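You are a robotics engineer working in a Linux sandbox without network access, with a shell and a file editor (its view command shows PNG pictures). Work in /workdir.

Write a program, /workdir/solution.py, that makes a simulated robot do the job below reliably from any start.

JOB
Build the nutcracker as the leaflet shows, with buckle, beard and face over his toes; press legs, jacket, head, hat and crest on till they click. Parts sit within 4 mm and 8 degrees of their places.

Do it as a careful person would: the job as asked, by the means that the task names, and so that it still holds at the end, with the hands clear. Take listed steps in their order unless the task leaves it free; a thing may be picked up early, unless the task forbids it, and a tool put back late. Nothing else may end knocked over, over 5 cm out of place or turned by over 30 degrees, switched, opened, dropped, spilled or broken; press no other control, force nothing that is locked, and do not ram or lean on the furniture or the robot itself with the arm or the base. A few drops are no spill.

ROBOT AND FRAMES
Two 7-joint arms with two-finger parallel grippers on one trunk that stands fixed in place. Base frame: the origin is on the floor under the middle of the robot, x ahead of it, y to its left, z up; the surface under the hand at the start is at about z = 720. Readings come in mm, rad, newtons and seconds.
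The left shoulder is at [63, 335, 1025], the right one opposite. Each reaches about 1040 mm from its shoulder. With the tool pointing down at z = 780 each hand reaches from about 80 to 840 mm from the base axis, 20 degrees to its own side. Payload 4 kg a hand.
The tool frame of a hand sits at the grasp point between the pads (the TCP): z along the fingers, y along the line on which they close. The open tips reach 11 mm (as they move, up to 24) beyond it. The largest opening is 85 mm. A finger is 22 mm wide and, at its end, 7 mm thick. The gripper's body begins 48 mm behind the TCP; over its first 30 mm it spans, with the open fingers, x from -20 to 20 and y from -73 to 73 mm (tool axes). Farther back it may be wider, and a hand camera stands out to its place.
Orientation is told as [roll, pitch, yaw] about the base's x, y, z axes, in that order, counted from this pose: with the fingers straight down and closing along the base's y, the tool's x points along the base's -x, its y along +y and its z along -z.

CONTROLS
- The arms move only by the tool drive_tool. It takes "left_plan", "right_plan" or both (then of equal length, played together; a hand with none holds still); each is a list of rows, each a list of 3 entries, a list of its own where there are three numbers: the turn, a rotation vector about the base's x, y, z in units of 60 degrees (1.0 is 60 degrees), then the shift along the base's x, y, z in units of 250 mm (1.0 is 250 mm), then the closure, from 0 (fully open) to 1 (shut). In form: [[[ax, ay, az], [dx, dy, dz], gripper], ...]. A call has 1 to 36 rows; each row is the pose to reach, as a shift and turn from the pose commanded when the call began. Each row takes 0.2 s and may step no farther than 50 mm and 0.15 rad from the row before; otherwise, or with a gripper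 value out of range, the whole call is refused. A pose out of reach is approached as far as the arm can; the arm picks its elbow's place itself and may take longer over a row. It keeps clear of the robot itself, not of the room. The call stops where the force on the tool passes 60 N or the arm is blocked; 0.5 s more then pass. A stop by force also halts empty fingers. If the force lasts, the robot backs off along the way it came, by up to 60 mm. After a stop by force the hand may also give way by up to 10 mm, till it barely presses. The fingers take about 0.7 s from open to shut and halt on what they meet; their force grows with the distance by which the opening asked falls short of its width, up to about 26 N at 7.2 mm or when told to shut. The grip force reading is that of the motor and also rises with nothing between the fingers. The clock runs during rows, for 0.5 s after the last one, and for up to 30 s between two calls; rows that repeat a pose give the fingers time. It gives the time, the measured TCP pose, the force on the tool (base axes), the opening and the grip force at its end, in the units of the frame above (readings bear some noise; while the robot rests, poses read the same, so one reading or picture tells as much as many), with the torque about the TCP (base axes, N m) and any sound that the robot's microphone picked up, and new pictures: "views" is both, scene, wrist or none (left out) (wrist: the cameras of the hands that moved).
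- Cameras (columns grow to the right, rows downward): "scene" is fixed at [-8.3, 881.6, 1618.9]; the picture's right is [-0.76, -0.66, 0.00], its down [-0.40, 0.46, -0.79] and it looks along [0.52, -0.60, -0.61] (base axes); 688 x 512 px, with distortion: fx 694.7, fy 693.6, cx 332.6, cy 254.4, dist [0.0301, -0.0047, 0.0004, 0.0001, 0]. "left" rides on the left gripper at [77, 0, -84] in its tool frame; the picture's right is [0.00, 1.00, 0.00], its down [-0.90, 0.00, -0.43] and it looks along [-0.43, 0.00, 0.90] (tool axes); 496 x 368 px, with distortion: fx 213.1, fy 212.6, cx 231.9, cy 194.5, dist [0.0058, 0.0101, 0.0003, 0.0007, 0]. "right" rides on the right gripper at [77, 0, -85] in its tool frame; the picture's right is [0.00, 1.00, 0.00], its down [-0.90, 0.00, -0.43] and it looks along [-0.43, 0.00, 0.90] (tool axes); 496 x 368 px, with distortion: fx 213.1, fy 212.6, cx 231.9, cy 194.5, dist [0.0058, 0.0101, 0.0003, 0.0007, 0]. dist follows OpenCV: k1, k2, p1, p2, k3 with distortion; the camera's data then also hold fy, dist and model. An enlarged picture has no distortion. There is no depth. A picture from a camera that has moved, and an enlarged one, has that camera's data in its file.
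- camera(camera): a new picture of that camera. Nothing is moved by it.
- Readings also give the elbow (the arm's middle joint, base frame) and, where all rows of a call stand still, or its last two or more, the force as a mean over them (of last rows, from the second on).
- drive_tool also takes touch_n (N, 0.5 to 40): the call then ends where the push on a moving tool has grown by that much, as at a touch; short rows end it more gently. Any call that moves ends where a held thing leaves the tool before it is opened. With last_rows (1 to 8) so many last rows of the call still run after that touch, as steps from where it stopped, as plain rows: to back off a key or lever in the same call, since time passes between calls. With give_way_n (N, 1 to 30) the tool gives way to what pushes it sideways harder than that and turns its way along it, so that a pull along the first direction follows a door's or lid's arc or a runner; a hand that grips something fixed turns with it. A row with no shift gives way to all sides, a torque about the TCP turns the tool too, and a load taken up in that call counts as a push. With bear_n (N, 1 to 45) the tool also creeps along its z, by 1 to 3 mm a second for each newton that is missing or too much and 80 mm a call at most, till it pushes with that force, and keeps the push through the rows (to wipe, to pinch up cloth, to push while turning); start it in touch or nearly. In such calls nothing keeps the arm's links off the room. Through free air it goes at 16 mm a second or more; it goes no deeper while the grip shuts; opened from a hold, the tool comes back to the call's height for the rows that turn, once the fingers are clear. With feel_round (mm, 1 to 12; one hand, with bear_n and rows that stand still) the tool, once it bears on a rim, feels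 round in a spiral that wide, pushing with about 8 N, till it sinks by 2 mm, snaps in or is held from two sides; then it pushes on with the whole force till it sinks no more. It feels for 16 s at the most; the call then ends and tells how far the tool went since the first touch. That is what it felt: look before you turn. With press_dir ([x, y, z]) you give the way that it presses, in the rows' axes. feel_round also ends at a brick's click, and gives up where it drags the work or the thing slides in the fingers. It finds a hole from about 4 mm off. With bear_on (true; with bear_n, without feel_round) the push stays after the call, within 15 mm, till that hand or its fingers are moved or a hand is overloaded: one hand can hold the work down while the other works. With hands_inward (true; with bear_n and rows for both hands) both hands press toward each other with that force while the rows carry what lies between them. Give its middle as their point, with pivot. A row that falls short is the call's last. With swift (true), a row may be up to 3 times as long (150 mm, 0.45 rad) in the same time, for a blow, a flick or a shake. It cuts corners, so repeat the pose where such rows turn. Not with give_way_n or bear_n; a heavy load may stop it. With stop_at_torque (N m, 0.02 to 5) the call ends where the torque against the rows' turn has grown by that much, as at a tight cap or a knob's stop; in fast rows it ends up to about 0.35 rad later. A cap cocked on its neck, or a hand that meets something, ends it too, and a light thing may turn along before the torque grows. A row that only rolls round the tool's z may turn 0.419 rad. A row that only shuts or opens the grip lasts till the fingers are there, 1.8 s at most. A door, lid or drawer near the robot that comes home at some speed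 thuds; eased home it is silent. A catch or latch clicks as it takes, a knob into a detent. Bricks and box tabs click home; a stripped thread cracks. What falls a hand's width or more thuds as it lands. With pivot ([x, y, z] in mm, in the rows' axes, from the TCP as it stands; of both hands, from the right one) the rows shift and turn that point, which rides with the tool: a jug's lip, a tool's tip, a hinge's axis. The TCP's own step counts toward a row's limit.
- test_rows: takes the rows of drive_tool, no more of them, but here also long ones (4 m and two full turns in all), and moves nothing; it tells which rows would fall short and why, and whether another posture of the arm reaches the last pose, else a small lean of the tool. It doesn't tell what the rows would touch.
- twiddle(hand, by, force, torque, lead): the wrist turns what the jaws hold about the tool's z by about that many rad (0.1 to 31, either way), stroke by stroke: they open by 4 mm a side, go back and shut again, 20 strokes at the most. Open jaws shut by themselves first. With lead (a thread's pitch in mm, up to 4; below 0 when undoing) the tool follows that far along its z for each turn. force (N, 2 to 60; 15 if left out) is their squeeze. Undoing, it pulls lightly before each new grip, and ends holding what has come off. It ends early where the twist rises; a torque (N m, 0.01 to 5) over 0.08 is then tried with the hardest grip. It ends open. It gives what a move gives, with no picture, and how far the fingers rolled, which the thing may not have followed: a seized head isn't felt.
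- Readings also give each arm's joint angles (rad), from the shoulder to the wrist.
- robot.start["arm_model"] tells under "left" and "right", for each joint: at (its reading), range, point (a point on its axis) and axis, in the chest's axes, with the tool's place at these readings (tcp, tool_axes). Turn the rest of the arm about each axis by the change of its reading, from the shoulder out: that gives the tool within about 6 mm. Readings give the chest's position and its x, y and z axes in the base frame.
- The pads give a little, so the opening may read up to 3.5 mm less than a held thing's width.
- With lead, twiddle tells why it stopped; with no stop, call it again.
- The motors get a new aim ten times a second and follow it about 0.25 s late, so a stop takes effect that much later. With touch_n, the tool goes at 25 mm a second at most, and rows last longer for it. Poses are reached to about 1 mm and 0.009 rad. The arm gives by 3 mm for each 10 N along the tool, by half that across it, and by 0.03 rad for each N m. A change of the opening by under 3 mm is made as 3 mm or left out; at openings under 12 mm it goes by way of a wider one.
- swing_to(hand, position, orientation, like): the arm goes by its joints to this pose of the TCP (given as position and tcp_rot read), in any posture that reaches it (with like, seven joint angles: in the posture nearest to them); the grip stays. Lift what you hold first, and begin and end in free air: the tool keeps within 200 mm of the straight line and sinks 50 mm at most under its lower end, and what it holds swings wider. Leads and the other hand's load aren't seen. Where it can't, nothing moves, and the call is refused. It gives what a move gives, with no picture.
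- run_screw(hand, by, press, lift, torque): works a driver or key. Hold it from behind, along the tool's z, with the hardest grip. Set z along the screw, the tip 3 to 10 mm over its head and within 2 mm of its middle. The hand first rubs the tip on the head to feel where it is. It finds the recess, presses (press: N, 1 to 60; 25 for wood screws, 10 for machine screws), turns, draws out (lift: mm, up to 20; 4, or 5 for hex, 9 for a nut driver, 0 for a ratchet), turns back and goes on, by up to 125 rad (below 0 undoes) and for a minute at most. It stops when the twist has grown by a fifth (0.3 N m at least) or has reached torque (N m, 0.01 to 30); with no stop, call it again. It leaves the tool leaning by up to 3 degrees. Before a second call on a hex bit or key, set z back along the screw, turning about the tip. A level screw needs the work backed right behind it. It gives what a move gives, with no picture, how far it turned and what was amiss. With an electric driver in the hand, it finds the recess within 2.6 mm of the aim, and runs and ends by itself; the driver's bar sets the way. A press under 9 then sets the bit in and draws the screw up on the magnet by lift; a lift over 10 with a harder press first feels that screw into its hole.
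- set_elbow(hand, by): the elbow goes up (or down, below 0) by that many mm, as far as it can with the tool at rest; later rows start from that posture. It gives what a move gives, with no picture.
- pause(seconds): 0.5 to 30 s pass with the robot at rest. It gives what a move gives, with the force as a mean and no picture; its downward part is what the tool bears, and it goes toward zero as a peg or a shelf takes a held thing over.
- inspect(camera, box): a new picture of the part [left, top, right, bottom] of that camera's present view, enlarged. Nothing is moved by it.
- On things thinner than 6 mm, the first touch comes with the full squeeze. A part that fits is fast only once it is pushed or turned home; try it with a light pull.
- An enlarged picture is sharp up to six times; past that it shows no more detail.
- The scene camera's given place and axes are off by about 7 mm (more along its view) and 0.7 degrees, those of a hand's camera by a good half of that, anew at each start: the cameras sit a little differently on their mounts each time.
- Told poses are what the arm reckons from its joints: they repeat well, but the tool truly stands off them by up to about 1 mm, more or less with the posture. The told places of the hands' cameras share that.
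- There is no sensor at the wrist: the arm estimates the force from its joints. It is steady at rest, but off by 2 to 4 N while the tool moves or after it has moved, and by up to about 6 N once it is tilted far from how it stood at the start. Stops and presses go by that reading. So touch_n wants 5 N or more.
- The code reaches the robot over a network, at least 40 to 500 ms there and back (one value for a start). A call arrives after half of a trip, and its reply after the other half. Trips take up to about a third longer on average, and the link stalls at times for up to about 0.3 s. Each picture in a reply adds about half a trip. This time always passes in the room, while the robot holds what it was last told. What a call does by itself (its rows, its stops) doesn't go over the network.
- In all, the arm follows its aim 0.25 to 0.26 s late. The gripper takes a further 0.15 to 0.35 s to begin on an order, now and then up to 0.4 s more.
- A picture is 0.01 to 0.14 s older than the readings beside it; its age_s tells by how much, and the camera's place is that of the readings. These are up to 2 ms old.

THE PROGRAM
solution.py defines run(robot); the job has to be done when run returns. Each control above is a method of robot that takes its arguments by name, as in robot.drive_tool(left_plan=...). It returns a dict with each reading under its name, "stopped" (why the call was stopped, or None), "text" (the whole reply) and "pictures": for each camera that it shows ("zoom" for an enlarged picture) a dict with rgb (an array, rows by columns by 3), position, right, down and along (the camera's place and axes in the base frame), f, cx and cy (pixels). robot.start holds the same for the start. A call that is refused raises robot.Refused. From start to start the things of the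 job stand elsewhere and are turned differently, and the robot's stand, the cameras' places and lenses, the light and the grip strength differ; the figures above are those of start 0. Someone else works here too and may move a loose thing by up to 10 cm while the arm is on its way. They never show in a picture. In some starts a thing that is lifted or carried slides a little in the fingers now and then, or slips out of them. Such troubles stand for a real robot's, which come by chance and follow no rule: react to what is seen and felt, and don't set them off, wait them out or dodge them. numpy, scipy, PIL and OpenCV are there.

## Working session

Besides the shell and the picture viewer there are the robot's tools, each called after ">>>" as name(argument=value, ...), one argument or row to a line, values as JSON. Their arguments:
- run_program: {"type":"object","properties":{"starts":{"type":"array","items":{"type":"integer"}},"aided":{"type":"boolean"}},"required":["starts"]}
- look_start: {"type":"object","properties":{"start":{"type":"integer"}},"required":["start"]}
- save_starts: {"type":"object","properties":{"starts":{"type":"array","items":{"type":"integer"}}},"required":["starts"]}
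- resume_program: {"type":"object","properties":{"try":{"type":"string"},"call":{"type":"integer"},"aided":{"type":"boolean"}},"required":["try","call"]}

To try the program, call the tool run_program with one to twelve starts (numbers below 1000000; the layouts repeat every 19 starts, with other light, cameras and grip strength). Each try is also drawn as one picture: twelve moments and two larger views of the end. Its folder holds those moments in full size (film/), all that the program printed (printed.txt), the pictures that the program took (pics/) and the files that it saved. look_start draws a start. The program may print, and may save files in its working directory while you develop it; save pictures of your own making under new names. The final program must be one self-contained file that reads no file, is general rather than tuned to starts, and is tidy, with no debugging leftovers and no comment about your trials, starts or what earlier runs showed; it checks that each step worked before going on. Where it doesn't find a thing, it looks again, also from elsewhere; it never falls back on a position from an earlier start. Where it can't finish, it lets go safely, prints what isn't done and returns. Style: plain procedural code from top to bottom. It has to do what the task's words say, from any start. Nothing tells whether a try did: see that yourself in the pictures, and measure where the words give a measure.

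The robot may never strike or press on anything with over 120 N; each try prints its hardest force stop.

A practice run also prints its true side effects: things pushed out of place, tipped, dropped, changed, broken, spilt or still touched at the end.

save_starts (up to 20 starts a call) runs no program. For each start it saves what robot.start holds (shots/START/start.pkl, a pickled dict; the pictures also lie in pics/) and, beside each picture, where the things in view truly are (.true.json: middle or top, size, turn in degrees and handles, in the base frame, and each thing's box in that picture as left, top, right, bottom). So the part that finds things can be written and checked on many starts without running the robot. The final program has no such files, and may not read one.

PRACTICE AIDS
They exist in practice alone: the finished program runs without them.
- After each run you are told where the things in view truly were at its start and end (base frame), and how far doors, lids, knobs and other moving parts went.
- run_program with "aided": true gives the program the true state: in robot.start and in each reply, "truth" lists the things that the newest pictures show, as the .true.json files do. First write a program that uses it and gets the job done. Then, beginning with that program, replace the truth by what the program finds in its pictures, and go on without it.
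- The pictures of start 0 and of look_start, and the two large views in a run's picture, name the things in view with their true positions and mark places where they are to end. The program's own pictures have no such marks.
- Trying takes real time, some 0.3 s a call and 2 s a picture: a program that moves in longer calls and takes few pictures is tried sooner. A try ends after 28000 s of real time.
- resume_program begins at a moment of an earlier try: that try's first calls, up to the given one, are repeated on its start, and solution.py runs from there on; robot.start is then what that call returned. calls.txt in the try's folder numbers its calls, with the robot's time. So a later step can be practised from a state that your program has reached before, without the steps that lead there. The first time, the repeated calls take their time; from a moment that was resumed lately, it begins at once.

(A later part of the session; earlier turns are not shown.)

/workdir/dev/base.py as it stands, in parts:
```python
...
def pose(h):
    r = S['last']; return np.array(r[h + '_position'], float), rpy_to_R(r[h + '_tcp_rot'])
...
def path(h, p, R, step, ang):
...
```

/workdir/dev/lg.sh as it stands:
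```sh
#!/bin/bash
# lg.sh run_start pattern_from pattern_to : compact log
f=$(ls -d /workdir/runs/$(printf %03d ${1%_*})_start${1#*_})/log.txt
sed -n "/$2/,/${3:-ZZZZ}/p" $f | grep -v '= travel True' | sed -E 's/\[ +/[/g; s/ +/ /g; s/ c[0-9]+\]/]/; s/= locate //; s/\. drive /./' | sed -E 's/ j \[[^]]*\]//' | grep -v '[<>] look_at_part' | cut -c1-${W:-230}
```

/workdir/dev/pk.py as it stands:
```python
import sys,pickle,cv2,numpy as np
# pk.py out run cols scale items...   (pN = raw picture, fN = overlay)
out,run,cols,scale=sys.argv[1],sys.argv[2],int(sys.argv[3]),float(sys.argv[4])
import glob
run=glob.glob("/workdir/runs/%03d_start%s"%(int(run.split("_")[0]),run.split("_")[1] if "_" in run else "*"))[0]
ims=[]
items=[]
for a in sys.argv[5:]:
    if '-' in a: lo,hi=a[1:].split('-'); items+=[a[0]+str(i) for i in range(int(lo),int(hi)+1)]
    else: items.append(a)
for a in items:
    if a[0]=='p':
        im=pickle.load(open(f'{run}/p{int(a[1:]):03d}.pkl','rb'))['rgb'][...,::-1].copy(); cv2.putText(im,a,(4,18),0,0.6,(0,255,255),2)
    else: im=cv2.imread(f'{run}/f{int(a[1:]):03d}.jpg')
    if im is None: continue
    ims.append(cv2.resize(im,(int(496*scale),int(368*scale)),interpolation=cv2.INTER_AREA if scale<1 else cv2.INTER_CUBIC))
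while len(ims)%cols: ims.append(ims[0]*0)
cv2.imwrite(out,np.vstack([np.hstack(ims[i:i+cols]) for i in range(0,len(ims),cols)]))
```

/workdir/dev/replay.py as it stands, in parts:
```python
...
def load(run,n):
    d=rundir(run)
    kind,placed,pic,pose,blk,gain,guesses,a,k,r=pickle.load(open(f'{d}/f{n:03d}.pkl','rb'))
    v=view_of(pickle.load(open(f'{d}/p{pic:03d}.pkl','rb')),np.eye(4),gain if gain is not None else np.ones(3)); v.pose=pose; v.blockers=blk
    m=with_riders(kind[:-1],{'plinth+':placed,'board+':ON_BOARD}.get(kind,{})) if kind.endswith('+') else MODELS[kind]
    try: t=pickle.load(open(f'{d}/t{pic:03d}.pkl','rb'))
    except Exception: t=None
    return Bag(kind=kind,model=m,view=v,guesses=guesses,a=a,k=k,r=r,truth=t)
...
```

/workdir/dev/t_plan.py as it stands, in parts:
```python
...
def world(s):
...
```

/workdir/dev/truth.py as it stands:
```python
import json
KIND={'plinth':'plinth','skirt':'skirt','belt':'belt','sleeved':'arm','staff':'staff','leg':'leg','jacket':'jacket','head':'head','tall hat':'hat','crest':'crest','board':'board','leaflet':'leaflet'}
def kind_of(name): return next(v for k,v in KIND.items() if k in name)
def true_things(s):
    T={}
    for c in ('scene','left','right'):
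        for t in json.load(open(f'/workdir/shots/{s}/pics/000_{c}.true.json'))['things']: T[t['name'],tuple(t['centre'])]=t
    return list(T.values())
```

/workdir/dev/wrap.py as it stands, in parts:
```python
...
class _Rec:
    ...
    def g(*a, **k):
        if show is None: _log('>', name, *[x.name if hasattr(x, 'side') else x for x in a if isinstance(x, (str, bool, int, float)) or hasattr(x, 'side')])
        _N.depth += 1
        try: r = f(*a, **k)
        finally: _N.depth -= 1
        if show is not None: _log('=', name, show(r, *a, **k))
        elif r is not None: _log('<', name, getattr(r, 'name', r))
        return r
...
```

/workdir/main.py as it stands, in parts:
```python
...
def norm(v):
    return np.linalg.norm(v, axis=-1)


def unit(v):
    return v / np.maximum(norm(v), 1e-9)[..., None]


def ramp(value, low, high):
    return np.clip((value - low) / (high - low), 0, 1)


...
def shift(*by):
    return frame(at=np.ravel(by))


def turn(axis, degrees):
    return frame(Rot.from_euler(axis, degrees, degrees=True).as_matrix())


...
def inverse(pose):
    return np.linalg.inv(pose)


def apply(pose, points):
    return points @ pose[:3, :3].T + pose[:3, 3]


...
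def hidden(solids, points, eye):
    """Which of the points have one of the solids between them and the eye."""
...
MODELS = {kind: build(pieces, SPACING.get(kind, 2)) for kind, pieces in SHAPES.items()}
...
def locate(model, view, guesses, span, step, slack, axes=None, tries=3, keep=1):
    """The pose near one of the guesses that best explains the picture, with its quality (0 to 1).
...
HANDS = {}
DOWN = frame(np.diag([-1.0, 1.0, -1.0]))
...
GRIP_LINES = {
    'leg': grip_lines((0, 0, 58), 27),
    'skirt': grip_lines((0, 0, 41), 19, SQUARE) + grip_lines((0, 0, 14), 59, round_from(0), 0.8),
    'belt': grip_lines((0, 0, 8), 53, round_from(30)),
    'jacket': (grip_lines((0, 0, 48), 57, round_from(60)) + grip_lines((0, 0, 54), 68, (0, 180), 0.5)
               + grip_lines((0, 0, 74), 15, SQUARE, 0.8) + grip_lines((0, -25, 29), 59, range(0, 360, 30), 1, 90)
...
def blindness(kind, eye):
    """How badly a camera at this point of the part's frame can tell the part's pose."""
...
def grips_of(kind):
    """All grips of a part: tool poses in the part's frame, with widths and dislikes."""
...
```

```bash
cd /workdir; W=200 dev/lg.sh 58_456 'fit_part arm 1' | head -42; echo ======; W=200 dev/lg.sh 58_461 'fit_part arm 1' | head -50
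```

```text
[208 t416] > fit_part arm 1
[208 t416] = plan arm 1 left w21.8 lean0 tilt 3 at [752.4 299.7 846.4] goal 0 end [615.2 148.8 908.8][0. 0. 151.]
[208 t416] > take arm 1
[208 t416] > park right
[210 t416] .r 13 [429.2 -600.9 1000.2] F [0.7 -0.7 1.3] gap 69.6 
[212 t427] .l 10 [752.1 296.4 911.2] F [0.4 -0.2 0.4] gap 36.0 
[213 t432] f74 p64 arm q0.97 e0.97 c0.98 n3 [754.7 316.5 829.7][-0.4 2.8 -96.8] ERR [0.6 0.3 -0.3] yaw 0 tilt 3/3
[214 t432] .l 16 {'touch_n': 10} [752.8 299.9 847.7] F [0.4 1. 3.3] gap 36.0 
[215 t437] f75 p65 arm q0.98 e0.96 c1.00 n3 [754.4 317.2 829.9][-1.8 4.2 -96.6] ERR [-0.4 1.9 -0.1] yaw 0 tilt 5/3
[216 t437] .l 2 [753.2 300.7 847.5] F [0.6 1.6 2.2] gap 36.0 
[217 t439] .l 1 [753.2 300.5 847.5] F [0.4 1.6 2.4] gap 22.4 
[218 t441] .l 6 [753.8 300.9 875.7] F [0.1 1.1 0.2] gap 22.4 
[219 t443] f76 p66 arm q0.93 e0.89 c0.99 n1 [755.1 317.4 857.7][-1.7 4.5 -96.5] ERR [-0.6 2.3 -0.2] yaw -0 tilt 5/3
[219 t443] = look_at_load True hold [-15.2 0.1 -19.2][0.4 0. 0.2]
[219 t443] = plan arm 1 left w22.4 lean0 tilt 0 at [602. 156.2 928. ] goal 0 end [615.2 148.8 908.8][0. 0. 151.]
[219 t443] > put_on left arm 1 False
[221 t443] .l 25 [598.1 157.8 965.3] F [-1.7 1.3 1.4] gap 22.0 
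[221 t451] > holds_steady left
[222 t451] f77 p67 arm q0.80 e0.74 c0.91 n1 [610.9 150.4 946.3][-0.2 -0.3 151.3] ERR [1.8 -0.4 -0.7] yaw -1 tilt 0/3
[222 t451] f78 p67 arm q0.84 e0.81 c0.90 n170 [610. 152.2 946.3][1. 4.9 152. ] ERR [3.3 -0.7 -0.6] yaw -0 tilt 5/3
[222 t451] f79 p67 arm q0.80 e0.72 c0.94 n96 [605.5 153.7 938.8][6.8 -0.8 151.6] ERR [-5.9 -0.7 -8. ] yaw -0 tilt 7/3
[222 t451] = look_at_load True hold [-14.9 0.4 -18.9][0.1 0.1 0.3]
[222 t451] < holds_steady True
[223 t451] f80 p68 plinth+ q0.84 e0.78 c0.93 n1 [642.8 132.7 719.9][-0.1 0. 150.8] ERR [0.8 -0.4 0.4] yaw -0 tilt 0/0
[223 t451] f81 p68 plinth+ q0.84 e0.78 c0.93 n5 [642.8 132.7 719.9][-0.1 0. 150.8] ERR [0.8 -0.4 0.4] yaw -0 tilt 0/0
[223 t451] = measure_figure [613.7 148.6 908.5][-0. 0. 150.8]
[225 t451] .l 7 [597.1 158.5 946.7] F [-1.9 1.6 1.1] gap 22.0 
[225 t457] > holds_steady left
[226 t457] f82 p69 arm q0.81 e0.73 c0.94 n1 [610.2 150.8 928.3][0. 0.1 150.6] ERR [1.2 -1.2 -0.7] yaw -0 tilt 0/2
[226 t457] f83 p69 arm q0.90 e0.84 c0.99 n170 [605.2 154.1 918.7][0.4 -31.2 150.6] ERR [-19.7 10.8 -5.3] yaw -0 tilt 31/2
[226 t457] = look_at_load True hold [-9.1 -0.1 -28. ][0.6 -31.4 -0. ]
[226 t457] < holds_steady False
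[226 t457] = plan arm 1 left w22.4 lean0 tilt 31 at [594.5 159.3 928. ] goal 0 end [614.1 148.6 908.8][0. 0. 150.8]
[226 t457] > put_on left arm 1 False
[228 t457] .l 8 [560.9 178.1 966.1] F [0.2 0.4 2.4] gap 22.0 
[228 t462] > holds_steady left
[229 t462] f84 p70 arm q0.84 e0.76 c0.99 n1 [580.4 167.4 946.5][0. -0.1 149.7] ERR [-14.6 9.4 -15.5] yaw -1 tilt 0/30
[229 t462] f85 p70 arm q0.83 e0.76 c0.96 n170 [582.1 166.4 948.6][-0.2 31.5 150.7] ERR [3.1 -0.4 -8.3] yaw -0 tilt 31/30
[229 t462] f86 p70 arm q0.77 e0.68 c0.93 n96 [579.1 167.4 947.2][9. 30. 157.6] ERR [-2. -2.3 -9.8] yaw 7 tilt 31/30
[229 t462] = look_at_load True hold [-8.9 -0.1 -28.3][1. -31.4 -0.9]
[229 t462] < holds_steady True
[230 t462] f87 p71 plinth+ q0.82 e0.81 c0.83 n1 [642.5 132.2 719.5][-0. 0. 150.8] ERR [0.5 -0.8 -0. ] yaw -0 tilt 0/0
======
[202 t333] > fit_part arm 1
[202 t333] = plan arm 1 left w21.8 lean0 tilt 2 at [736.3 294.4 848.1] goal 0 end [653. 188.4 909. ][0. 0. 92.7]
[202 t333] > take arm 1
[204 t333] .l 5 [736.9 295.8 912.7] F [-2.3 -1.1 -1. ] gap 35.6 
[205 t341] f67 p64 arm q0.95 e0.94 c0.97 n3 [735.9 306.2 824.9][-0.4 1. -89.7] ERR [0.6 -4.2 -5.2] yaw 0 tilt 1/3
[206 t341] .l 18 {'touch_n': 10} [735. 292.2 843.5] F [0. -0.7 1.1] gap 35.6 
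[207 t346] f68 p65 arm q0.92 e0.96 c0.75 n3 [735.8 303.2 823.8][-1. 2.6 -90.4] ERR [0.3 -6.2 -6.2] yaw -0 tilt 3/3
[208 t346] .l 2 [736.2 288.7 843.2] F [-1.3 -0.2 1.7] gap 35.6 
[209 t347] .l 1 [736.1 288.7 843.1] F [-2.8 -0.2 1.5] gap 22.0 
[210 t349] .l 6 [736.7 288.9 870.4] F [-1.5 0.3 1.1] gap 22.0 
[211 t350] f69 p66 arm q0.79 e0.74 c0.87 n1 [737. 303.2 851. ][-1.6 3.1 -88.9] ERR [-0.1 -4.9 -6. ] yaw 0 tilt 3/3
[211 t350] f70 p66 arm q0.85 e0.83 c0.88 n170 [736. 301.3 846.3][-1.1 -10.3 -88.5] ERR [-0.5 -15. -10.2] yaw 1 tilt 10/3
[211 t350] f71 p66 arm q0.80 e0.76 c0.88 n96 [735.2 301.8 846.9][-11.6 -8.7 -90.6] ERR [-7.9 -13.4 -9.1] yaw -2 tilt 14/3
[211 t350] = look_at_load True hold [-15.2 0.5 -18.7][-0.7 5.6 1.5]
[211 t350] = plan arm 1 left w22.0 lean0 tilt 6 at [653.5 201.7 929.1] goal 0 end [653. 188.4 909. ][0. 0. 92.7]
[211 t350] > put_on left arm 1 False
[213 t350] .l 24 [666.4 249.3 965.6] F [-2.5 -0.9 -0.2] gap 21.6 
[214 t358] .l 8 [652.5 240.5 967. ] F [-0.6 0.6 0.9] gap 21.6 
[214 t360] > holds_steady left
[215 t360] f72 p67 arm q0.70 e0.61 c0.86 n1 [652.7 225.8 946.9][1.1 0.2 92.3] ERR [0.1 2.7 -2.1] yaw 1 tilt 1/4
[215 t360] f73 p67 arm q0.77 e0.68 c0.92 n170 [652.5 226.4 943.9][0.9 0. 91.8] ERR [-0.1 3.4 -5.1] yaw 1 tilt 1/4
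[215 t360] f74 p67 arm q0.84 e0.76 c0.95 n96 [652.1 229.1 939.6][7.1 -7.9 93.2] ERR [-4.6 10.6 -8.9] yaw 2 tilt 11/4
[215 t360] = look_at_load True hold [-13.8 0.2 -26.3][6.2 -2.7 2. ]
[215 t360] < holds_steady False
[215 t360] = plan arm 1 left w22.0 lean0 tilt 7 at [650.2 203.4 934.6] goal 0 end [653. 188.4 909. ][0. 0. 92.7]
[215 t360] > put_on left arm 1 False
[217 t360] .l 11 [649.9 208.2 972.6] F [-1.1 -0.7 4. ] gap 21.6 
[217 t365] > holds_steady left
[218 t365] f75 p68 arm q0.85 e0.79 c0.95 n1 [652.7 193.1 947.1][-0.3 -0.5 93.1] ERR [-3.1 9.4 -11. ] yaw 3 tilt 1/7
[218 t365] f76 p68 arm q0.84 e0.77 c0.95 n170 [652.8 193. 947.4][-0.3 -0.6 93. ] ERR [-3.1 9.4 -10.7] yaw 3 tilt 1/7
[218 t365] f77 p68 arm q0.86 e0.80 c0.95 n96 [652.6 192.7 948. ][-0.4 -0.1 92.8] ERR [-3.1 8.8 -10. ] yaw 3 tilt 0/7
[218 t365] = look_at_load True hold [-14.2 0.2 -26.2][6.2 -2.8 2.6]
[218 t365] < holds_steady True
[219 t365] f78 p69 plinth+ q0.69 e0.63 c0.78 n1 [649.2 153.8 720. ][-0. 0.2 92.9] ERR [-3.8 -1.2 0.5] yaw -0 tilt 0/0
[219 t365] f79 p69 plinth+ q0.69 e0.63 c0.78 n5 [649.2 153.8 720. ][-0. 0.2 92.9] ERR [-3.8 -1.1 0.5] yaw -0 tilt 0/0
[219 t365] = measure_figure [647.4 187.1 908.9][-0.3 0.2 93.1]
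[221 t365] .l 11 [644.6 206.1 953. ] F [0.9 -0.7 1.9] gap 21.6 
[221 t370] > holds_steady left
[222 t370] f80 p70 arm q0.88 e0.82 c0.98 n1 [647.6 190.8 928. ][-0.4 0.6 93.5] ERR [-2.1 8.4 -11.1] yaw 4 tilt 1/8
[222 t370] = look_at_load True hold [-14.1 -0. -25.9][5.9 -2.6 3.1]
[222 t370] < holds_steady True
[223 t370] .l 2 [644.5 202.8 950.4] F [-1.1 0.1 1.4] gap 21.6 
[224 t371] .l 8 {'touch_n': 7.5} [644.1 203.1 941.9] F [-1.1 1.9 3.6] gap 21.6 ["stopped in row 6 (left hand): the force on the tool changed by as much as was asked; the commanded pose now lies on the
[225 t373] .l 2 [644.4 202. 942.6] F [-1. 0.6 2.3] gap 21.6 
[226 t374] .l 14 {'bear_n': 9} [646.7 205.1 938.7] F [1.3 2.7 9. ] gap 22.0 
[227 t378] .l 2 [645.9 204.2 939.7] F [1.4 2.1 4. ] gap 21.6 
[228 t379] .l 1 [645.8 204.2 940. ] F [-0.6 -1. 0.6] gap 36.7 ['heard: thud']
[229 t380] .l 8 [636.1 204.9 1002.2] F [-1.1 -0.7 0.3] gap 36.7 
[229 t383] < put_on on
[229 t383] > make_sure left arm 1
```

```bash
cd /workdir && W=330 dev/lg.sh 58_453 'fit_part arm 1' | head -14;  grep -n -E 'test:|leant|stopped' runs/058_start453/log.txt | cut -c1-200 | sed -n '1,400p' | awk 'NR>8' | head -12
```

```text
[301 t616] > fit_part arm 1
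[301 t616] = plan arm 1 left w21.8 lean0 tilt 3 at [760.1 372.8 847.3] goal 1 end [603.8 226.6 909.5][0. 0. 164.7]
[301 t616] > take arm 1
[301 t616] = travel False left
[301 t616] = plan arm 1 left w21.8 lean0 tilt 3 at [760.1 372.8 847.3] goal 0 end [667. 209.3 909.5][0. 0. -15.3]
[301 t616] > take arm 1
[301 t616] = travel False left
[301 t616] = plan arm 1 left w21.8 lean0 tilt 53 at [757.9 364.3 839.8] goal 1 end [603.8 226.6 909.5][0. 0. 164.7]
[301 t616] > take arm 1
[301 t616] = travel False left
[301 t616] = plan arm 1 left w21.8 lean0 tilt 3 at [760.1 372.8 847.3] goal 1 end [603.8 226.6 909.5][0. 0. 164.7]
[301 t616] > take arm 1
[301 t616] = travel False left
[301 t616] = plan arm 1 left w21.8 lean0 tilt 3 at [760.1 372.8 847.3] goal 0 end [667. 209.3 909.5][0. 0. -15.3]
```

```bash
cd /workdir && python3 dev/pk.py /tmp/a.png 58_456 4 0.7 f76 f77 f82 f83;  python3 dev/pk.py /tmp/b.png 58_461 4 0.7 f67 f68 f72 f74; python3 -c "
import cv2,numpy as np
a,b=cv2.imread('/tmp/a.png'),cv2.imread('/tmp/b.png'); cv2.imwrite('/tmp/a.png',np.vstack([a,b]))"; W=220 dev/lg.sh 58_453 'fit_part jacket' 'fit_part arm 1' | grep -E '\.l |left|swing|nudge' | tail -22
```

```text
[278 t566] > put_on left jacket False
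[280 t566] .l 23 [713.3 107.3 905. ] F [1.1 0.8 1.2] gap 66.8 
[281 t574] .l 23 [654.3 209. 945.6] F [-2.4 -2. 0.4] gap 59.5 
[281 t579] > holds_steady left
[282 t579] = plan jacket left w67.2 lean0 tilt 65 at [613.7 216.5 914. ] goal 0 end [636.7 218.2 851.5][0. 0. -15.3]
[282 t579] > put_on left jacket False
[283 t579] test: left hand would fall short: row 30 (row 30: joint 6 at its end (1 is at the shoulder); short by 2.0 mm and 4.119 rad; another posture of the arm reaches the last pose)
[284 t579] test: left hand would fall short: row 30 (row 30: joint 6 at its end (1 is at the shoulder); short by 1.0 mm and 4.294 rad; another posture of the arm reaches the last pose)
[286 t579] .l 6 [643.8 197.6 951.1] F [-3.2 -1.2 -0.4] gap 59.5 
[286 t584] > holds_steady left
[290 t584] .l 21 [687. 204.8 954.9] F [-2.2 -1. -0.8] gap 59.5 
[291 t593] .l 18 [687.2 212.6 949.4] F [-1.4 -0.3 0.8] gap 59.5 
[292 t597] .l 15 [612.9 215.9 932.9] F [-2.5 -1.6 1.7] gap 59.5 
[292 t601] > holds_steady left
[294 t601] .l 2 [613.1 215.4 928.7] F [-2.5 -0.5 0.8] gap 59.5 
[295 t604] .l 8 {'touch_n': 7.5} [613.5 216. 914.4] F [-3.1 -0.5 4.5] gap 59.5 
[296 t606] .l 2 [613.4 216.1 914.9] F [-3.4 -0.2 1.1] gap 59.5 
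[297 t608] .l 8 {'bear_n': 22} [613. 215.2 911.9] F [-8. -0.3 20.7] gap 59.5 ['heard: snap']
[298 t610] .l 2 [612.3 215.8 912. ] F [-5.3 -2.2 -0.7] gap 59.5 
[299 t611] .l 1 [612.6 216. 912.7] F [-4. -0.8 0.8] gap 81.5 
[300 t613] .l 8 [565.3 217.7 935.7] F [-2.4 -2.2 2.8] gap 81.5 ['left hand out of reach, approached as far as the arm can: row 7 (row 7: joint 4 at its end (1 is at the shoulder); short by 13.0 mm and 0.0 rad)']
[300 t616] > make_sure left jacket
```

View /tmp/a.png

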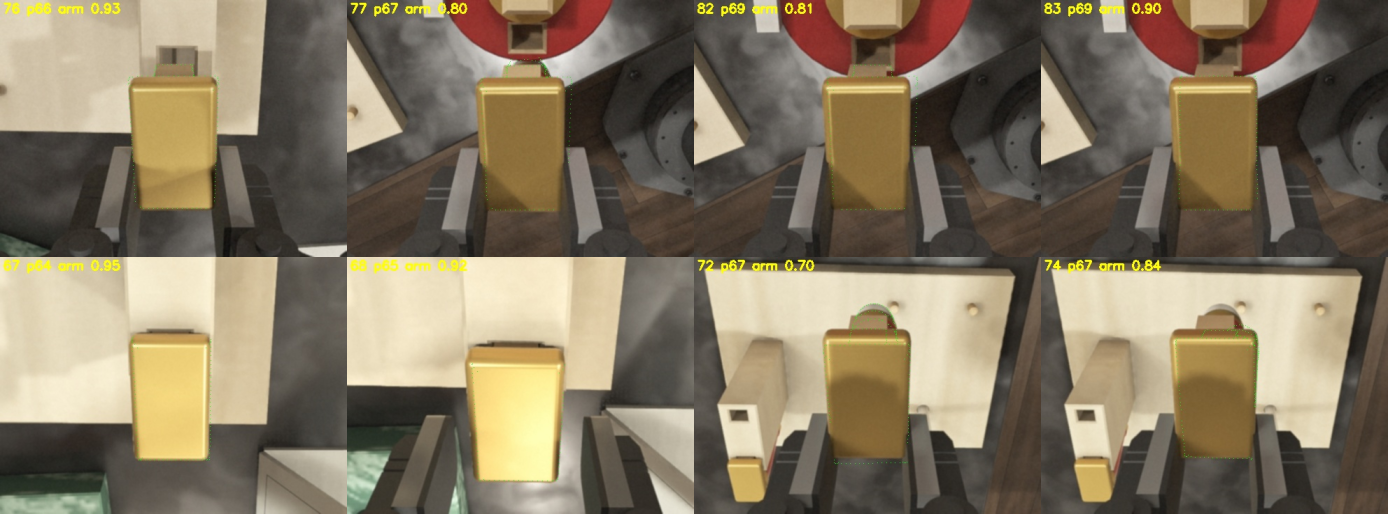

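```bash
cd /workdir && for d in runs/05[2468]_*; do awk -v d=$(basename $d) '/> fit_part/{p=$0; first=1} /= look_at_load/ && p~/arm/ && first {sub(/.*hold/,""); print d, $0; first=0}' $d/log.txt; done | python3 -c "
import sys,re,collections
c=collections.defaultdict(list)
for l in sys.stdin:
    v=[float(x) for x in re.findall(r'-?\d+\.\d*',l.split(' ',1)[1])]
    if len(v)<6: continue
    c[(round(v[0]/4)*4,round(v[2]/4)*4,round(v[3]/8)*8,round(v[4]/12.5)*12.5,round(v[5]/180)%2*180)].append(l.split()[0][1:3]+'_'+l.split()[0][-3:])
for k in sorted(c,key=lambda k:(k[4],k[3])): print(k,len(c[k]),' '.join(c[k][:8]))
"
cat > /tmp/t2.py <<'E'
import sys,pickle,warnings; warnings.simplefilter('ignore'); sys.path.insert(0,'/workdir'); sys.path.insert(0,'/workdir/dev')
from main import *
from t_plan import world
np.set_printoptions(precision=1,suppress=True)
world(0); g=grips_of('arm')
for T,w,d,l in zip(g.pose,g.width,g.dislike,g.lean):
    H=DOWN@inverse(T); e=Rot.from_matrix(H[:3,:3]).as_euler('xyz',degrees=True)
    if l==0 and d<2.6 and T[2,3]>-5 and H[2,2]>0.7 and blindness('arm',apply(T,HANDS['left'].mount[:3,3]))+0.26>=d: print(H[:3,3],e,round(d,2),round(blindness('arm',apply(T,HANDS['left'].mount[:3,3])),2),apply(T,HANDS['left'].mount[:3,3]))
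E
python3 /tmp/t2.py
```

```text
(-8, -12, 0, 0.0, 0) 2 52_412 58_459
(-8, -8, 0, 0.0, 0) 2 52_412 56_450
(-16, -20, 0, 0.0, 0) 16 52_415 52_416 52_418 52_419 52_420 54_429 54_431 54_434
(-16, -16, 0, 0.0, 0) 9 52_419 52_423 54_426 54_439 56_442 56_448 56_448 58_457
(-8, -12, 0, 12.5, 0) 5 52_414 52_417 52_421 58_452 58_455
(-16, -16, 0, 12.5, 0) 8 52_416 52_422 52_423 56_441 56_442 58_454 58_457 58_460
(-12, -16, 0, 12.5, 0) 1 54_429
(-8, -8, 0, 12.5, 0) 1 54_433
(-12, -12, 0, 12.5, 0) 1 56_440
(-16, -16, 0, 25.0, 0) 21 52_413 52_415 52_420 54_424 54_425 54_427 54_430 54_431
(-12, -16, 0, 25.0, 0) 1 54_428
(16, -24, 0, -25.0, 180) 1 54_428
(16, -20, 0, 0.0, 180) 12 52_413 52_422 54_424 54_425 54_427 54_430 54_432 56_443
(8, -12, 0, 0.0, 180) 8 52_414 52_417 52_421 54_433 56_440 58_452 58_455 58_459
(16, -16, 0, 0.0, 180) 1 56_441
(16, -16, 0, 12.5, 180) 3 52_418 54_426 56_445
[-9.5  0.  -7.7] [0. 0. 0.] 0.0 0.0 [-66.8   0.   91.8]
[ -9.5   0.  -13.7] [0. 0. 0.] 0.25 0.0 [-66.8   0.   97.8]
[-9.6  0.  -8.6] [ 0. -5.  0.] 0.0 0.0 [-58.5   0.   98.1]
[ -9.6   0.  -14.6] [ 0. -5.  0.] 0.25 0.0 [-57.9   0.  104.1]
[-9.4  0.  -6.9] [0. 5. 0.] 0.0 0.0 [-74.6   0.   84.8]
[ -9.4   0.  -12.9] [0. 5. 0.] 0.25 0.0 [-75.2   0.   90.8]
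[-9.5  0.  -9.7] [  0. -12.   0.] 2.0 2.0 [-45.9   0.  105.6]
[ -9.5   0.  -15.7] [  0. -12.   0.] 2.25 2.0 [-44.6   0.  111.5]
[-9.1  0.  -5.8] [ 0. 12.  0.] 0.0 0.0 [-84.5   0.   73.9]
[ -9.1   0.  -11.8] [ 0. 12.  0.] 0.25 0.0 [-85.7   0.   79.8]
[ -9.    0.  -11.9] [  0. -25.   0.] 2.0 2.0 [-20.5   0.  115.4]
[ -9.    0.  -17.9] [  0. -25.   0.] 2.25 2.0 [-17.9   0.  120.8]
[-8.2  0.  -3.8] [ 0. 25.  0.] 0.0 0.0 [-98.9   0.   50.8]
[-8.2  0.  -9.8] [ 0. 25.  0.] 0.25 0.0 [-101.4    0.    56.3]
[ -8.1   0.  -13.8] [  0. -38.   0.] 2.0 2.0 [  6.5   0.  119.1]
[ -8.1   0.  -19.8] [  0. -38.   0.] 2.25 2.0 [ 10.2   0.  123.8]
[-6.9  0.  -8.1] [ 0. 38.  0.] 0.25 0.0 [-111.5    0.    29.9]
[ 9.5  0.  -7.7] [   0.    0. -180.] 0.0 0.0 [85.8 -0.  91.8]
[  9.5   0.  -13.7] [   0.    0. -180.] 0.25 0.0 [85.8 -0.  97.8]
[ 9.4  0.  -6.9] [   0.    5. -180.] 0.0 0.0 [77.5 -0.  98.1]
[  9.4   0.  -12.9] [   0.    5. -180.] 0.25 0.0 [ 76.9  -0.  104.1]
[ 9.6  0.  -8.6] [   0.   -5. -180.] 0.0 0.0 [93.6 -0.  84.8]
[  9.6   0.  -14.6] [   0.   -5. -180.] 0.25 0.0 [94.2 -0.  90.8]
[ 9.1  0.  -5.8] [  0.  12. 180.] 0.0 0.0 [ 64.9  -0.  105.6]
[  9.1   0.  -11.8] [  0.  12. 180.] 0.25 0.0 [ 63.6  -0.  111.5]
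[ 9.5  0.  -9.7] [ -0. -12. 180.] 0.0 0.0 [103.5  -0.   73.9]
[  9.5   0.  -15.7] [ -0. -12. 180.] 0.25 0.0 [104.7  -0.   79.8]
[ 8.2  0.  -3.8] [  0.  25. 180.] 2.0 2.0 [ 39.5  -0.  115.4]
[ 8.2  0.  -9.8] [  0.  25. 180.] 2.25 2.0 [ 36.9  -0.  120.8]
[  9.    0.  -11.9] [ -0. -25. 180.] 0.0 0.0 [117.9  -0.   50.8]
[  9.    0.  -17.9] [ -0. -25. 180.] 0.25 0.0 [120.4  -0.   56.3]
[ 6.9 -0.  -8.1] [  0.  38. 180.] 2.25 2.0 [  8.8  -0.  123.8]
[  8.1   0.  -13.8] [ -0. -38. 180.] 0.0 0.0 [126.8  -0.   25.1]
[  8.1   0.  -19.8] [ -0. -38. 180.] 0.25 0.0 [130.5  -0.   29.9]
```

```bash
cd /workdir && W=260 dev/lg.sh 58_456 'fit_part arm 1' | sed -n '43,62p'; cat dev/t_arm.py | head -30; sed -n '/^def refine/,/^def best_shifts/p;/^def locate/,$p' src/b_vision.py
```

```text
[230 t462] f88 p71 plinth+ q0.82 e0.81 c0.83 n5 [642.5 132.2 719.5][-0. 0. 150.8] ERR [0.5 -0.8 -0. ] yaw -0 tilt 0/0
[230 t462] = measure_figure [613.8 148.2 908.4][-0. 0.1 150.8]
[232 t462] .l 5 [591.2 160.9 949. ] F [-3. 1.1 4.2] gap 22.0 
[232 t467] > holds_steady left
[233 t467] f89 p72 arm q0.86 e0.78 c0.99 n1 [610.7 150.5 929.8][-0.2 0.4 150.1] ERR [-14. 8.5 -15.3] yaw -2 tilt 0/30
[233 t467] f90 p72 arm q0.87 e0.80 c0.99 n170 [610.9 150.5 930.5][-0.4 6.6 150.3] ERR [-10.5 6.7 -14.3] yaw -2 tilt 7/30
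[233 t467] f91 p72 arm q0.94 e0.91 c0.99 n96 [611.1 151.1 941.5][0.4 30.6 151.4] ERR [1.7 0.3 1.4] yaw -1 tilt 31/30
[233 t467] = look_at_load True hold [-15. -0.8 -18. ][1. -1. 0.]
[233 t467] < holds_steady False
[233 t467] = plan arm 1 left w22.4 lean0 tilt 1 at [600. 154.7 926.5] goal 0 end [613.9 148.2 908.8][0. 0. 150.8]
[233 t467] > put_on left arm 1 False
[235 t467] .l 14 [595.9 156.7 962. ] F [-0.4 -0.4 0. ] gap 22.0 
[235 t474] > holds_steady left
[236 t474] f92 p73 arm q0.94 e0.91 c0.98 n1 [610.1 150. 944. ][0.1 0.1 151.4] ERR [2.1 -0.1 -0.1] yaw 0 tilt 0/1
[236 t474] = look_at_load True hold [-15.4 -0.6 -18.3][1.3 -0.8 0.4]
[236 t474] < holds_steady True
[237 t474] f93 p74 plinth+ q0.41 e0.41 c0.41 n1 [642.8 132.5 720.7][-0.2 -0. 150.9] ERR [0.7 -0.5 1.2] yaw -0 tilt 0/0
[237 t474] f94 p74 plinth+ q0.41 e0.41 c0.41 n5 [642.8 132.5 720.7][-0.2 -0. 150.9] ERR [0.7 -0.6 1.2] yaw -0 tilt 0/0
[237 t474] = measure_figure False
[237 t474] > search_for plinth
import sys,re; sys.path.insert(0,'/workdir/dev')
from replay import *
np.set_printoptions(precision=2)
shots=[]
for log in sorted(glob.glob('/workdir/runs/0[34]*/log.txt')):
    run=log.split('/')[-2]; run=run[:3]+'_'+run[9:]; seen=set(); n=0
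    for l in open(log):
        m=re.search(r'locate f(\d+) p(\d+) arm q(\d.\d\d).*tilt (\d+)/(\d+)',l)
        if not m or float(m.group(3))<0.7 or m.group(2) in seen or abs(int(m.group(4))-int(m.group(5)))>6: continue
        if int(m.group(5))<30: continue
        seen.add(m.group(2)); f=load(run,int(m.group(1)))
        if pixel_size(f.view,f.r.pose[:3,3])<0.45: shots.append((run,int(m.group(1)),f.view,f.r.pose))
shots=shots[::1+len(shots)//24]; print(len(shots),[s[:2] for s in shots])
def make(x):
    top,cz0,cz1,cr,sr,nr,z1,r1,z2,r2,r3,dx,sr0=x
    P=SHAPES['arm'][:2]+[turned('gold',(10.6,top),(10.6,0),at=(7.7,0),sides=20),turned('red',(sr,cz0),(sr0,top),at=(7.7,0),sides=20),turned('gold',(cr,cz1),(cr,cz0),at=(7.7,0),sides=20),
       turned('white',(r3,-76),(r2,z2),(r1,z1),(nr,cz1),at=(7.7,0),sides=16)]
    P=[(c,r.copy()) for c,r in P]
    for c,r in P[2:]: r[...,0]+=dx*(-r[...,2]/76)
    return build(P,2)
x=np.array([-7.4,-56,-62,9.2,8.4,7,-67,8.5,-72,7,4,0,10.4])
def score(x,refit=False):
    m=make(x); out=0
    for i,(run,n,v,p) in enumerate(shots):
        if refit: p=refine(m,p,v,np.eye(3),np.array([9,9,9,9,9,9.]),2.5); shots[i]=(run,n,v,p)
        e=evidence(m,p,v); out+=np.array([e[0]/e[1],e[2]/e[3]])
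    return out/len(shots)
print('old',np.mean([(lambda e:(e[0]/e[1],e[2]/e[3]))(evidence(MODELS['arm'],p,v)) for _,_,v,p in shots],0))
for it,step in enumerate((1.5,1,1,0.5,0.5,0.3)):
    best=score(x,True)@[1,0.5]
def refine(model, start, view, axes, slack, reach):
    """Pulls the model's edges onto the picture's. Slack tells how far it may shift along and turn about the axes."""
    pose, hub = start, model.middle * UP
    mm = pixel_size(view, apply(pose, hub))
    to_axes = np.kron(np.eye(2), axes.T)
    stiffness = to_axes.T @ np.diag(1 / np.r_[slack[:3], np.radians(slack[3:])] ** 2) @ to_axes
    for count, span in enumerate(np.geomspace(max(reach / mm, 2), max(0.7 / mm, 1.8), 8)):
        if count % 3 == 0:
            seen = visible(model, pose, view, 700)
        if len(seen.edge) < 12:
            break
        offset, clear, rate = match_edges(view, seen, pose, span)
        centre = apply(pose, hub)
        jacobian = np.c_[rate, np.cross(apply(pose, seen.edge) - centre, rate)]
        weight = clear * seen.length / (1 + (offset / (0.4 * span)) ** 2)
        weight *= 60 / len(weight) / max(0.25 / mm, 0.4) ** 2
        drift = np.r_[apply(start, hub) - centre, rotvec(start[:3, :3] @ pose[:3, :3].T)]
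        step = np.linalg.solve(jacobian.T @ (jacobian * weight[:, None]) + stiffness,
                               jacobian.T @ (weight * offset) + stiffness @ drift)
        pose = frame(spin(step[3:]), centre + step[:3]) @ shift(-centre) @ pose
    return pose


def evidence(model, pose, view):
    """Sums of (edges met, edges in sight, colours met, colours in sight)."""
    seen, sums = visible(model, pose, view, 1500), np.array([0, 1, 0, 1.0])
    if len(seen.edge) >= 12:
        near = max(0.6 / pixel_size(view, apply(pose, model.middle)), 1.2)
        offset, clear, _ = match_edges(view, seen, pose, near)
        sums[:2] = seen.length @ (clear * ramp(np.abs(offset), 1.6 * near, 0.6 * near)), seen.length.sum()
    if len(seen.skin) >= 12:
        pixels = project(view, apply(pose, seen.skin))[0]
        like = np.c_[sample(view.like[..., :4], pixels), sample(view.like[..., 4:], pixels)]
        sums[2:] = seen.area @ like[np.arange(len(like)), seen.colour], seen.area.sum()
    return sums


def ranking(sums, chance=0.3, colours=1):
    """Scores rows of evidence against each other, so that explaining more of the picture than by chance counts."""
    return ((sums[:, 0] - chance * sums[:, 1]) / sums[:, 1].max()
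            + colours * (sums[:, 2] - 0.35 * sums[:, 3]) / sums[:, 3].max())


def coarse_maps(view, shrink):
    """Small pictures: edge strength in 8 directions, then likeness to each colour, inside a neutral border."""
    size = tuple(np.maximum(view.size * shrink, 8).astype(int).tolist())
    small = cv2.resize(view.tone, size, interpolation=cv2.INTER_AREA)
    gx, gy = cv2.Sobel(small, -1, 1, 0) / 8, cv2.Sobel(small, -1, 0, 1) / 8
    xx, xy, yy = (gx * gx).sum(2), (gx * gy).sum(2), (gy * gy).sum(2)
    strength, angle = ramp(np.sqrt(xx + yy), 1.5, 12) ** 0.7, np.arctan2(2 * xy, xx - yy)
    maps = [cv2.dilate(np.float32(strength * np.cos(angle - k * np.pi / 4).clip(0) ** 2), np.ones((2, 2))) for k in range(8)]
    maps = [cv2.GaussianBlur(m, (0, 0), 0.7) for m in maps]
    maps += [cv2.resize(like, size, interpolation=cv2.INTER_AREA) for like in cv2.split(view.like)]
    return np.pad(np.array(maps), ((0, 0), (1, 1), (1, 1)), constant_values=0.3), np.array(size)


def best_shifts(model, view, guesses, span, step, axes=None):
def locate(model, view, guesses, span, step, slack, axes=None, tries=3, keep=1):
    """The pose near one of the guesses that best explains the picture, with its quality (0 to 1).

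    Span tells how far to search along each of the axes. With no axes the thing rests on a level top: then x runs
    along a lying thing, which is free to roll about it. So many first guesses as keep tells are also tried in place.
    """
    starts = []
    for pose, _ in best_shifts(model, view, guesses, span, step, axes):
        if len(starts) < tries and all(apart(pose, other)[1] > 3 * tries for other in starts):
            starts.append(pose)
    fits = []
    for pose in guesses[:keep] + starts:
        own_axes, own_slack = axes, np.array(slack, float)
        if axes is None:
            own_axes = turn('z', np.degrees(np.arctan2(pose[1, 2], pose[0, 2])))[:3, :3]
            own_slack[3] = 20 if abs(pose[2, 2]) < 0.7 else slack[3]
        fits.append(refine(model, pose, view, own_axes, own_slack, 1.5 * step))
    sums = np.array([evidence(model, pose, view) for pose in fits])
    best = (ranking(sums) + 0.02 * (np.arange(len(fits)) == 0)).argmax()
    edges, colours = sums[best, 0] / sums[best, 1], sums[best, 2] / sums[best, 3]
    return Bag(pose=fits[best], quality=edges ** 0.6 * max(colours, ramp(edges, 0.7, 1)) ** 0.4)
```

```bash
cd /workdir && cat > /tmp/t3.py <<'E'
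import sys,re,glob,collections,numpy as np
c=collections.defaultdict(list); pics={}
for log in sorted(glob.glob('/workdir/runs/05[2468]_*/log.txt')):
    part='';key=None;fits=[]
    for l in open(log):
        if '> fit_part' in l: part=l
        if 'arm' not in part: continue
        if '> take' in l: key=None
        m=re.search(r'locate f(\d+) p(\d+) arm q(\S+) .*ERR \[([^]]*)\] yaw (\S+) tilt (\d+)/(\d+)',l)
        if m: fits.append(m)
        if '= look_at_load True' in l:
            v=[float(x) for x in re.findall(r'-?\d+\.\d*',l.split('hold')[1])]
            if key is None and 'zyz' not in l: key=(round(v[0]/8)*8,round(v[4]/12.5)*12.5,round(v[5]/180)%2*180)
            F=[f for f in fits if f[2]==fits[-1][2]]; b=F[0]
            for f in F[1:]:
                if float(f[3])>float(b[3])+0.06: b=f
            if key: c[key].append((float(b[3]),np.linalg.norm([float(x) for x in b[4].split()]),abs(int(b[6])-int(b[7])),float(F[0][3]))); pics[key]=(log.split('/')[-2],b[2])
for k in sorted(c,key=lambda k:(k[2],k[1])):
    a=np.array(c[k]); print(k,len(a),'q med/min',np.median(a[:,3]),a[:,3].min(),'err 50/90/max',np.percentile(a[:,1],[50,90,100]).round(1),'tilt',np.percentile(a[:,2],[50,90,100]),pics[k])
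import cv2,pickle
ims=[cv2.resize(pickle.load(open(f'/workdir/runs/{r}/p{int(p):03d}.pkl','rb'))['rgb'][...,::-1],None,fx=.55,fy=.55) for k,(r,p) in sorted(pics.items(),key=lambda kv:(kv[0][2],kv[0][1]))]
ims+=[ims[0]*0]*(-len(ims)%5); cv2.imwrite('/tmp/a.png',np.vstack([np.hstack(ims[i:i+5]) for i in range(0,len(ims),5)]))
E
python3 /tmp/t3.py
```

```text
(-8, 0.0, 0) 12 q med/min 0.895 0.83 err 50/90/max [1.6 2.9 3.6] tilt [1. 1. 1.] ('058_start459', '75')
(-16, 0.0, 0) 85 q med/min 0.92 0.7 err 50/90/max [ 2.   3.3 25.6] tilt [ 1.  3. 33.] ('058_start463', '69')
(-8, 12.5, 0) 21 q med/min 0.9 0.75 err 50/90/max [2.1 3.4 4.2] tilt [1. 1. 2.] ('058_start455', '78')
(-16, 12.5, 0) 27 q med/min 0.93 0.79 err 50/90/max [1.4 2.5 3.2] tilt [1. 1. 2.] ('058_start460', '75')
(-16, 25.0, 0) 65 q med/min 0.88 0.72 err 50/90/max [1.8 2.5 3.9] tilt [1. 1. 2.] ('058_start463', '77')
(16, -25.0, 180) 3 q med/min 0.96 0.91 err 50/90/max [2.6 2.8 2.9] tilt [1. 1. 1.] ('054_start428', '72')
(16, 0.0, 180) 41 q med/min 0.92 0.76 err 50/90/max [2.1 2.6 2.8] tilt [1. 1. 1.] ('058_start462', '70')
(8, 0.0, 180) 24 q med/min 0.91 0.77 err 50/90/max [1.5 2.8 3. ] tilt [1. 1. 1.] ('058_start459', '68')
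(16, 12.5, 180) 9 q med/min 0.93 0.85 err 50/90/max [1.2 1.9 2. ] tilt [0.  0.2 1. ] ('056_start445', '83')
```

View /tmp/a.png

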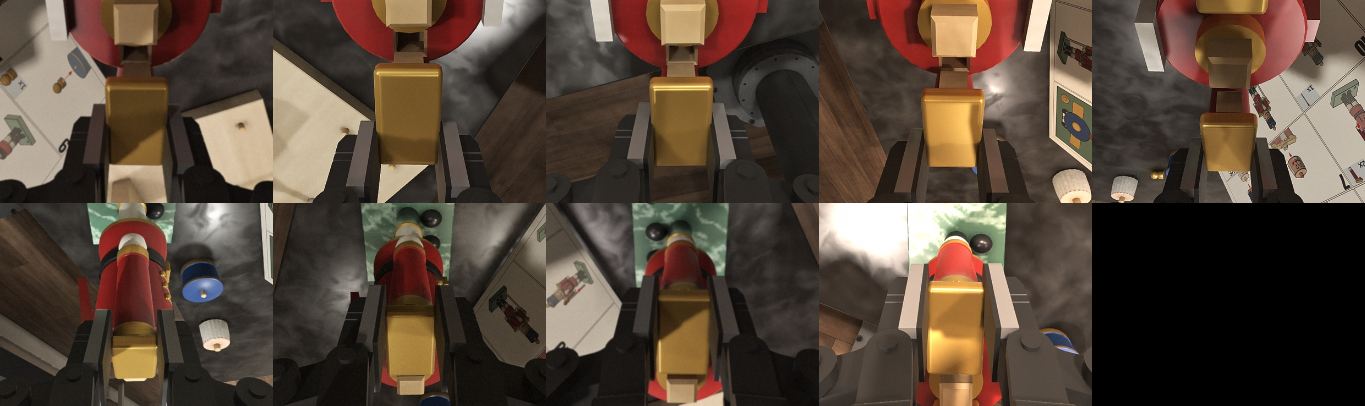

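```bash
cd /workdir && cat > /tmp/t2.py <<'E'
import sys,pickle,warnings; warnings.simplefilter('ignore'); sys.path.insert(0,'/workdir'); sys.path.insert(0,'/workdir/dev')
from main import *
from t_plan import world
np.set_printoptions(precision=1,suppress=True)
world(0)
def bl(kind,eye,q):
    model = MODELS[kind]
    points, normals = [values[::1 + len(values) // 400] for values in (model.skin, model.normal)]
    points = points[np.sum(unit(eye - points) * normals, 1) > 0.3]
    h = points[~hidden(model.solids, points, eye), 2]
    return 2 * ramp(np.ptp(np.percentile(h,[q,100-q])) / np.ptp(model.skin[:, 2]), 0.6, 0.3)
g=grips_of('arm')
for T,w,d,l in zip(g.pose,g.width,g.dislike,g.lean):
    H=DOWN@inverse(T); e=Rot.from_matrix(H[:3,:3]).as_euler('xyz',degrees=True); eye=apply(T,HANDS['left'].mount[:3,3])
    if l==0 and T[2,3]>-5 and H[2,2]>0.85 and abs(d-blindness('arm',eye)-1.1)<0.01 and abs(H[0,3])>10: print(H[:3,3],e,round(d,2),[round(float(bl('arm',eye,q)),1) for q in (0,3,6,10,15)])
for kind in GRIP_LINES:
    g=grips_of(kind); E=[apply(T,HANDS['left'].mount[:3,3]) for T in g.pose[::7]]
    print(kind,len(g.pose),[round(float(np.mean([bl(kind,e,q) for e in E])),2) for q in (0,3,6,10,15)])
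E
python3 /tmp/t2.py; cat dev/replay.py | head -20
```

```text
[-15.5   0.  -18.7] [0. 0. 0.] 1.1 [0.0, 0.0, 0.0, 2.0, 2.0]
[-15.6   0.  -19.6] [ 0. -5.  0.] 3.1 [2.0, 2.0, 2.0, 2.0, 2.0]
[-15.4   0.  -17.9] [0. 5. 0.] 1.1 [0.0, 0.0, 0.0, 0.0, 2.0]
[-15.5   0.  -20.7] [  0. -12.   0.] 3.1 [2.0, 2.0, 2.0, 2.0, 2.0]
[-15.1   0.  -16.8] [ 0. 12.  0.] 1.1 [0.0, 0.0, 0.0, 0.0, 0.0]
[-15.    0.  -22.9] [  0. -25.   0.] 3.1 [2.0, 2.0, 2.0, 2.0, 2.0]
[-14.2   0.  -14.8] [ 0. 25.  0.] 1.1 [0.0, 0.0, 0.0, 0.0, 0.0]
[ 15.5   0.  -18.7] [   0.    0. -180.] 1.1 [0.0, 0.0, 0.0, 0.0, 0.0]
[ 15.4   0.  -17.9] [   0.    5. -180.] 1.1 [0.0, 0.0, 0.0, 0.0, 0.0]
[ 15.6   0.  -19.6] [   0.   -5. -180.] 1.1 [0.0, 0.0, 0.0, 0.0, 0.0]
[ 15.1   0.  -16.8] [  0.  12. 180.] 1.1 [0.0, 0.0, 0.0, 1.7, 2.0]
[ 15.5   0.  -20.7] [ -0. -12. 180.] 1.1 [0.0, 0.0, 0.0, 0.0, 0.0]
[ 14.2   0.  -14.8] [  0.  25. 180.] 3.1 [2.0, 2.0, 2.0, 2.0, 2.0]
[ 15.    0.  -22.9] [ -0. -25. 180.] 1.1 [0.0, 0.0, 0.0, 0.0, 0.0]
leg 157 [0.2, 0.2, 0.21, 0.34, 0.47]
skirt 3728 [0.42, 0.45, 0.49, 0.53, 0.78]
belt 2260 [0.58, 0.64, 0.83, 1.2, 1.54]
jacket 2458 [0.26, 0.31, 0.36, 0.5, 0.75]
arm 2652 [0.1, 0.13, 0.14, 0.15, 0.19]
head 2252 [0.33, 0.44, 0.64, 0.81, 1.12]
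hat 134 [0.3, 0.4, 0.6, 0.7, 0.84]
crest 1072 [0.02, 0.03, 0.04, 0.06, 0.08]
staff 363 [0.31, 0.31, 0.31, 0.32, 0.33]
import pickle,sys,glob,numpy as np
sys.path.insert(0,'/workdir')
import main as M
from main import *
np.set_printoptions(precision=1,suppress=True,linewidth=200)
def rundir(r): a,b=r.split('_'); return f'/workdir/runs/{int(a):03d}_start{b}'
def load(run,n):
    d=rundir(run)
    kind,placed,pic,pose,blk,gain,guesses,a,k,r=pickle.load(open(f'{d}/f{n:03d}.pkl','rb'))
    v=view_of(pickle.load(open(f'{d}/p{pic:03d}.pkl','rb')),np.eye(4),gain if gain is not None else np.ones(3)); v.pose=pose; v.blockers=blk
    m=with_riders(kind[:-1],{'plinth+':placed,'board+':ON_BOARD}.get(kind,{})) if kind.endswith('+') else MODELS[kind]
    try: t=pickle.load(open(f'{d}/t{pic:03d}.pkl','rb'))
    except Exception: t=None
    return Bag(kind=kind,model=m,view=v,guesses=guesses,a=a,k=k,r=r,truth=t)
def overlay(model,pose,view,scale=1):
    im=(255*(view.rgb/255)**0.8).astype(np.uint8)
    im=cv2.resize(im,None,fx=scale,fy=scale,interpolation=cv2.INTER_CUBIC)
    for u,v in project(view,apply(pose,visible(model,pose,view,900).edge))[0]: cv2.circle(im,(int((u+.5)*scale),int((v+.5)*scale)),scale//2,(0,255,0),-1 if scale>1 else 1)
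    return im[...,::-1]
def ev(f,p):
```

```bash
cd /workdir && cat > /tmp/t4.py <<'E'
import sys,re,warnings; warnings.simplefilter('ignore'); sys.path.insert(0,'/workdir/dev')
from replay import *
R={}
S={'old':(5,5,1,2.5,2.5,8),'z.2':(5,5,.2,2.5,2.5,8),'z.1,l1':(5,5,.1,1,1,8),'z.1,l.5':(5,5,.1,.5,.5,8),'z.05,l.3':(5,5,.05,.3,.3,8)}
for log in sorted(glob.glob('/workdir/runs/05[68]_*/log.txt')):
    run=log.split('/')[-2]; run=run[1:3]+'_'+run[9:]
    for l in open(log):
        m=re.search(r'locate f(\d+) p(\d+) arm q.* n3 \[\s*\S+\s+\S+\s+(8[23]\d)',l)
        if not m: continue
        f=load(run,int(m[1])); t=min((t for t in f.truth if t['name'].endswith('arm')),key=lambda t:norm(t['centre']-f.r.pose[:3,3]))
        if abs(t['centre'][2]-795)>2: continue
        G=[]
        for g in f.guesses:   # the seat's own height and lean
            G.append(shift(g[0,3],g[1,3],830)@turn('z',np.degrees(np.arctan2(g[1,0],g[0,0])))@turn('y',3))
        for k,s in S.items():
            r=locate(f.model,f.view,G,*f.a[:2],s)
            e=apply(r.pose,f.model.middle)-t['centre']; top=r.pose[:3,3]-(t['centre']+r.pose[:3,:3]@-f.model.middle)
            R.setdefault(k,[]).append((norm(e[:2]),abs(e[2]),r.quality))
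for k,v in R.items(): v=np.array(v); print(k,len(v),'xy',np.percentile(v[:,0],[50,90,100]),'z',np.percentile(v[:,1],[50,90,100]),'q',np.percentile(v[:,2],[50,10,0]).round(2).tolist())
E
time python3 /tmp/t4.py
```

```text
old 94 xy [1.2 2.4 4.5] z [0.8 1.7 4.8] q [0.95, 0.91, 0.87]
z.2 94 xy [1.1 2.  3.3] z [0.1 0.2 0.2] q [0.95, 0.91, 0.83]
z.1,l1 94 xy [1.  1.9 3.1] z [0.  0.  0.1] q [0.95, 0.91, 0.83]
z.1,l.5 94 xy [0.9 1.8 2.8] z [0.  0.1 0.1] q [0.96, 0.91, 0.82]
z.05,l.3 94 xy [0.9 1.7 2.5] z [0. 0. 0.] q [0.96, 0.91, 0.82]
real	0m28.957s
user	0m29.134s
sys	0m0.120s
```

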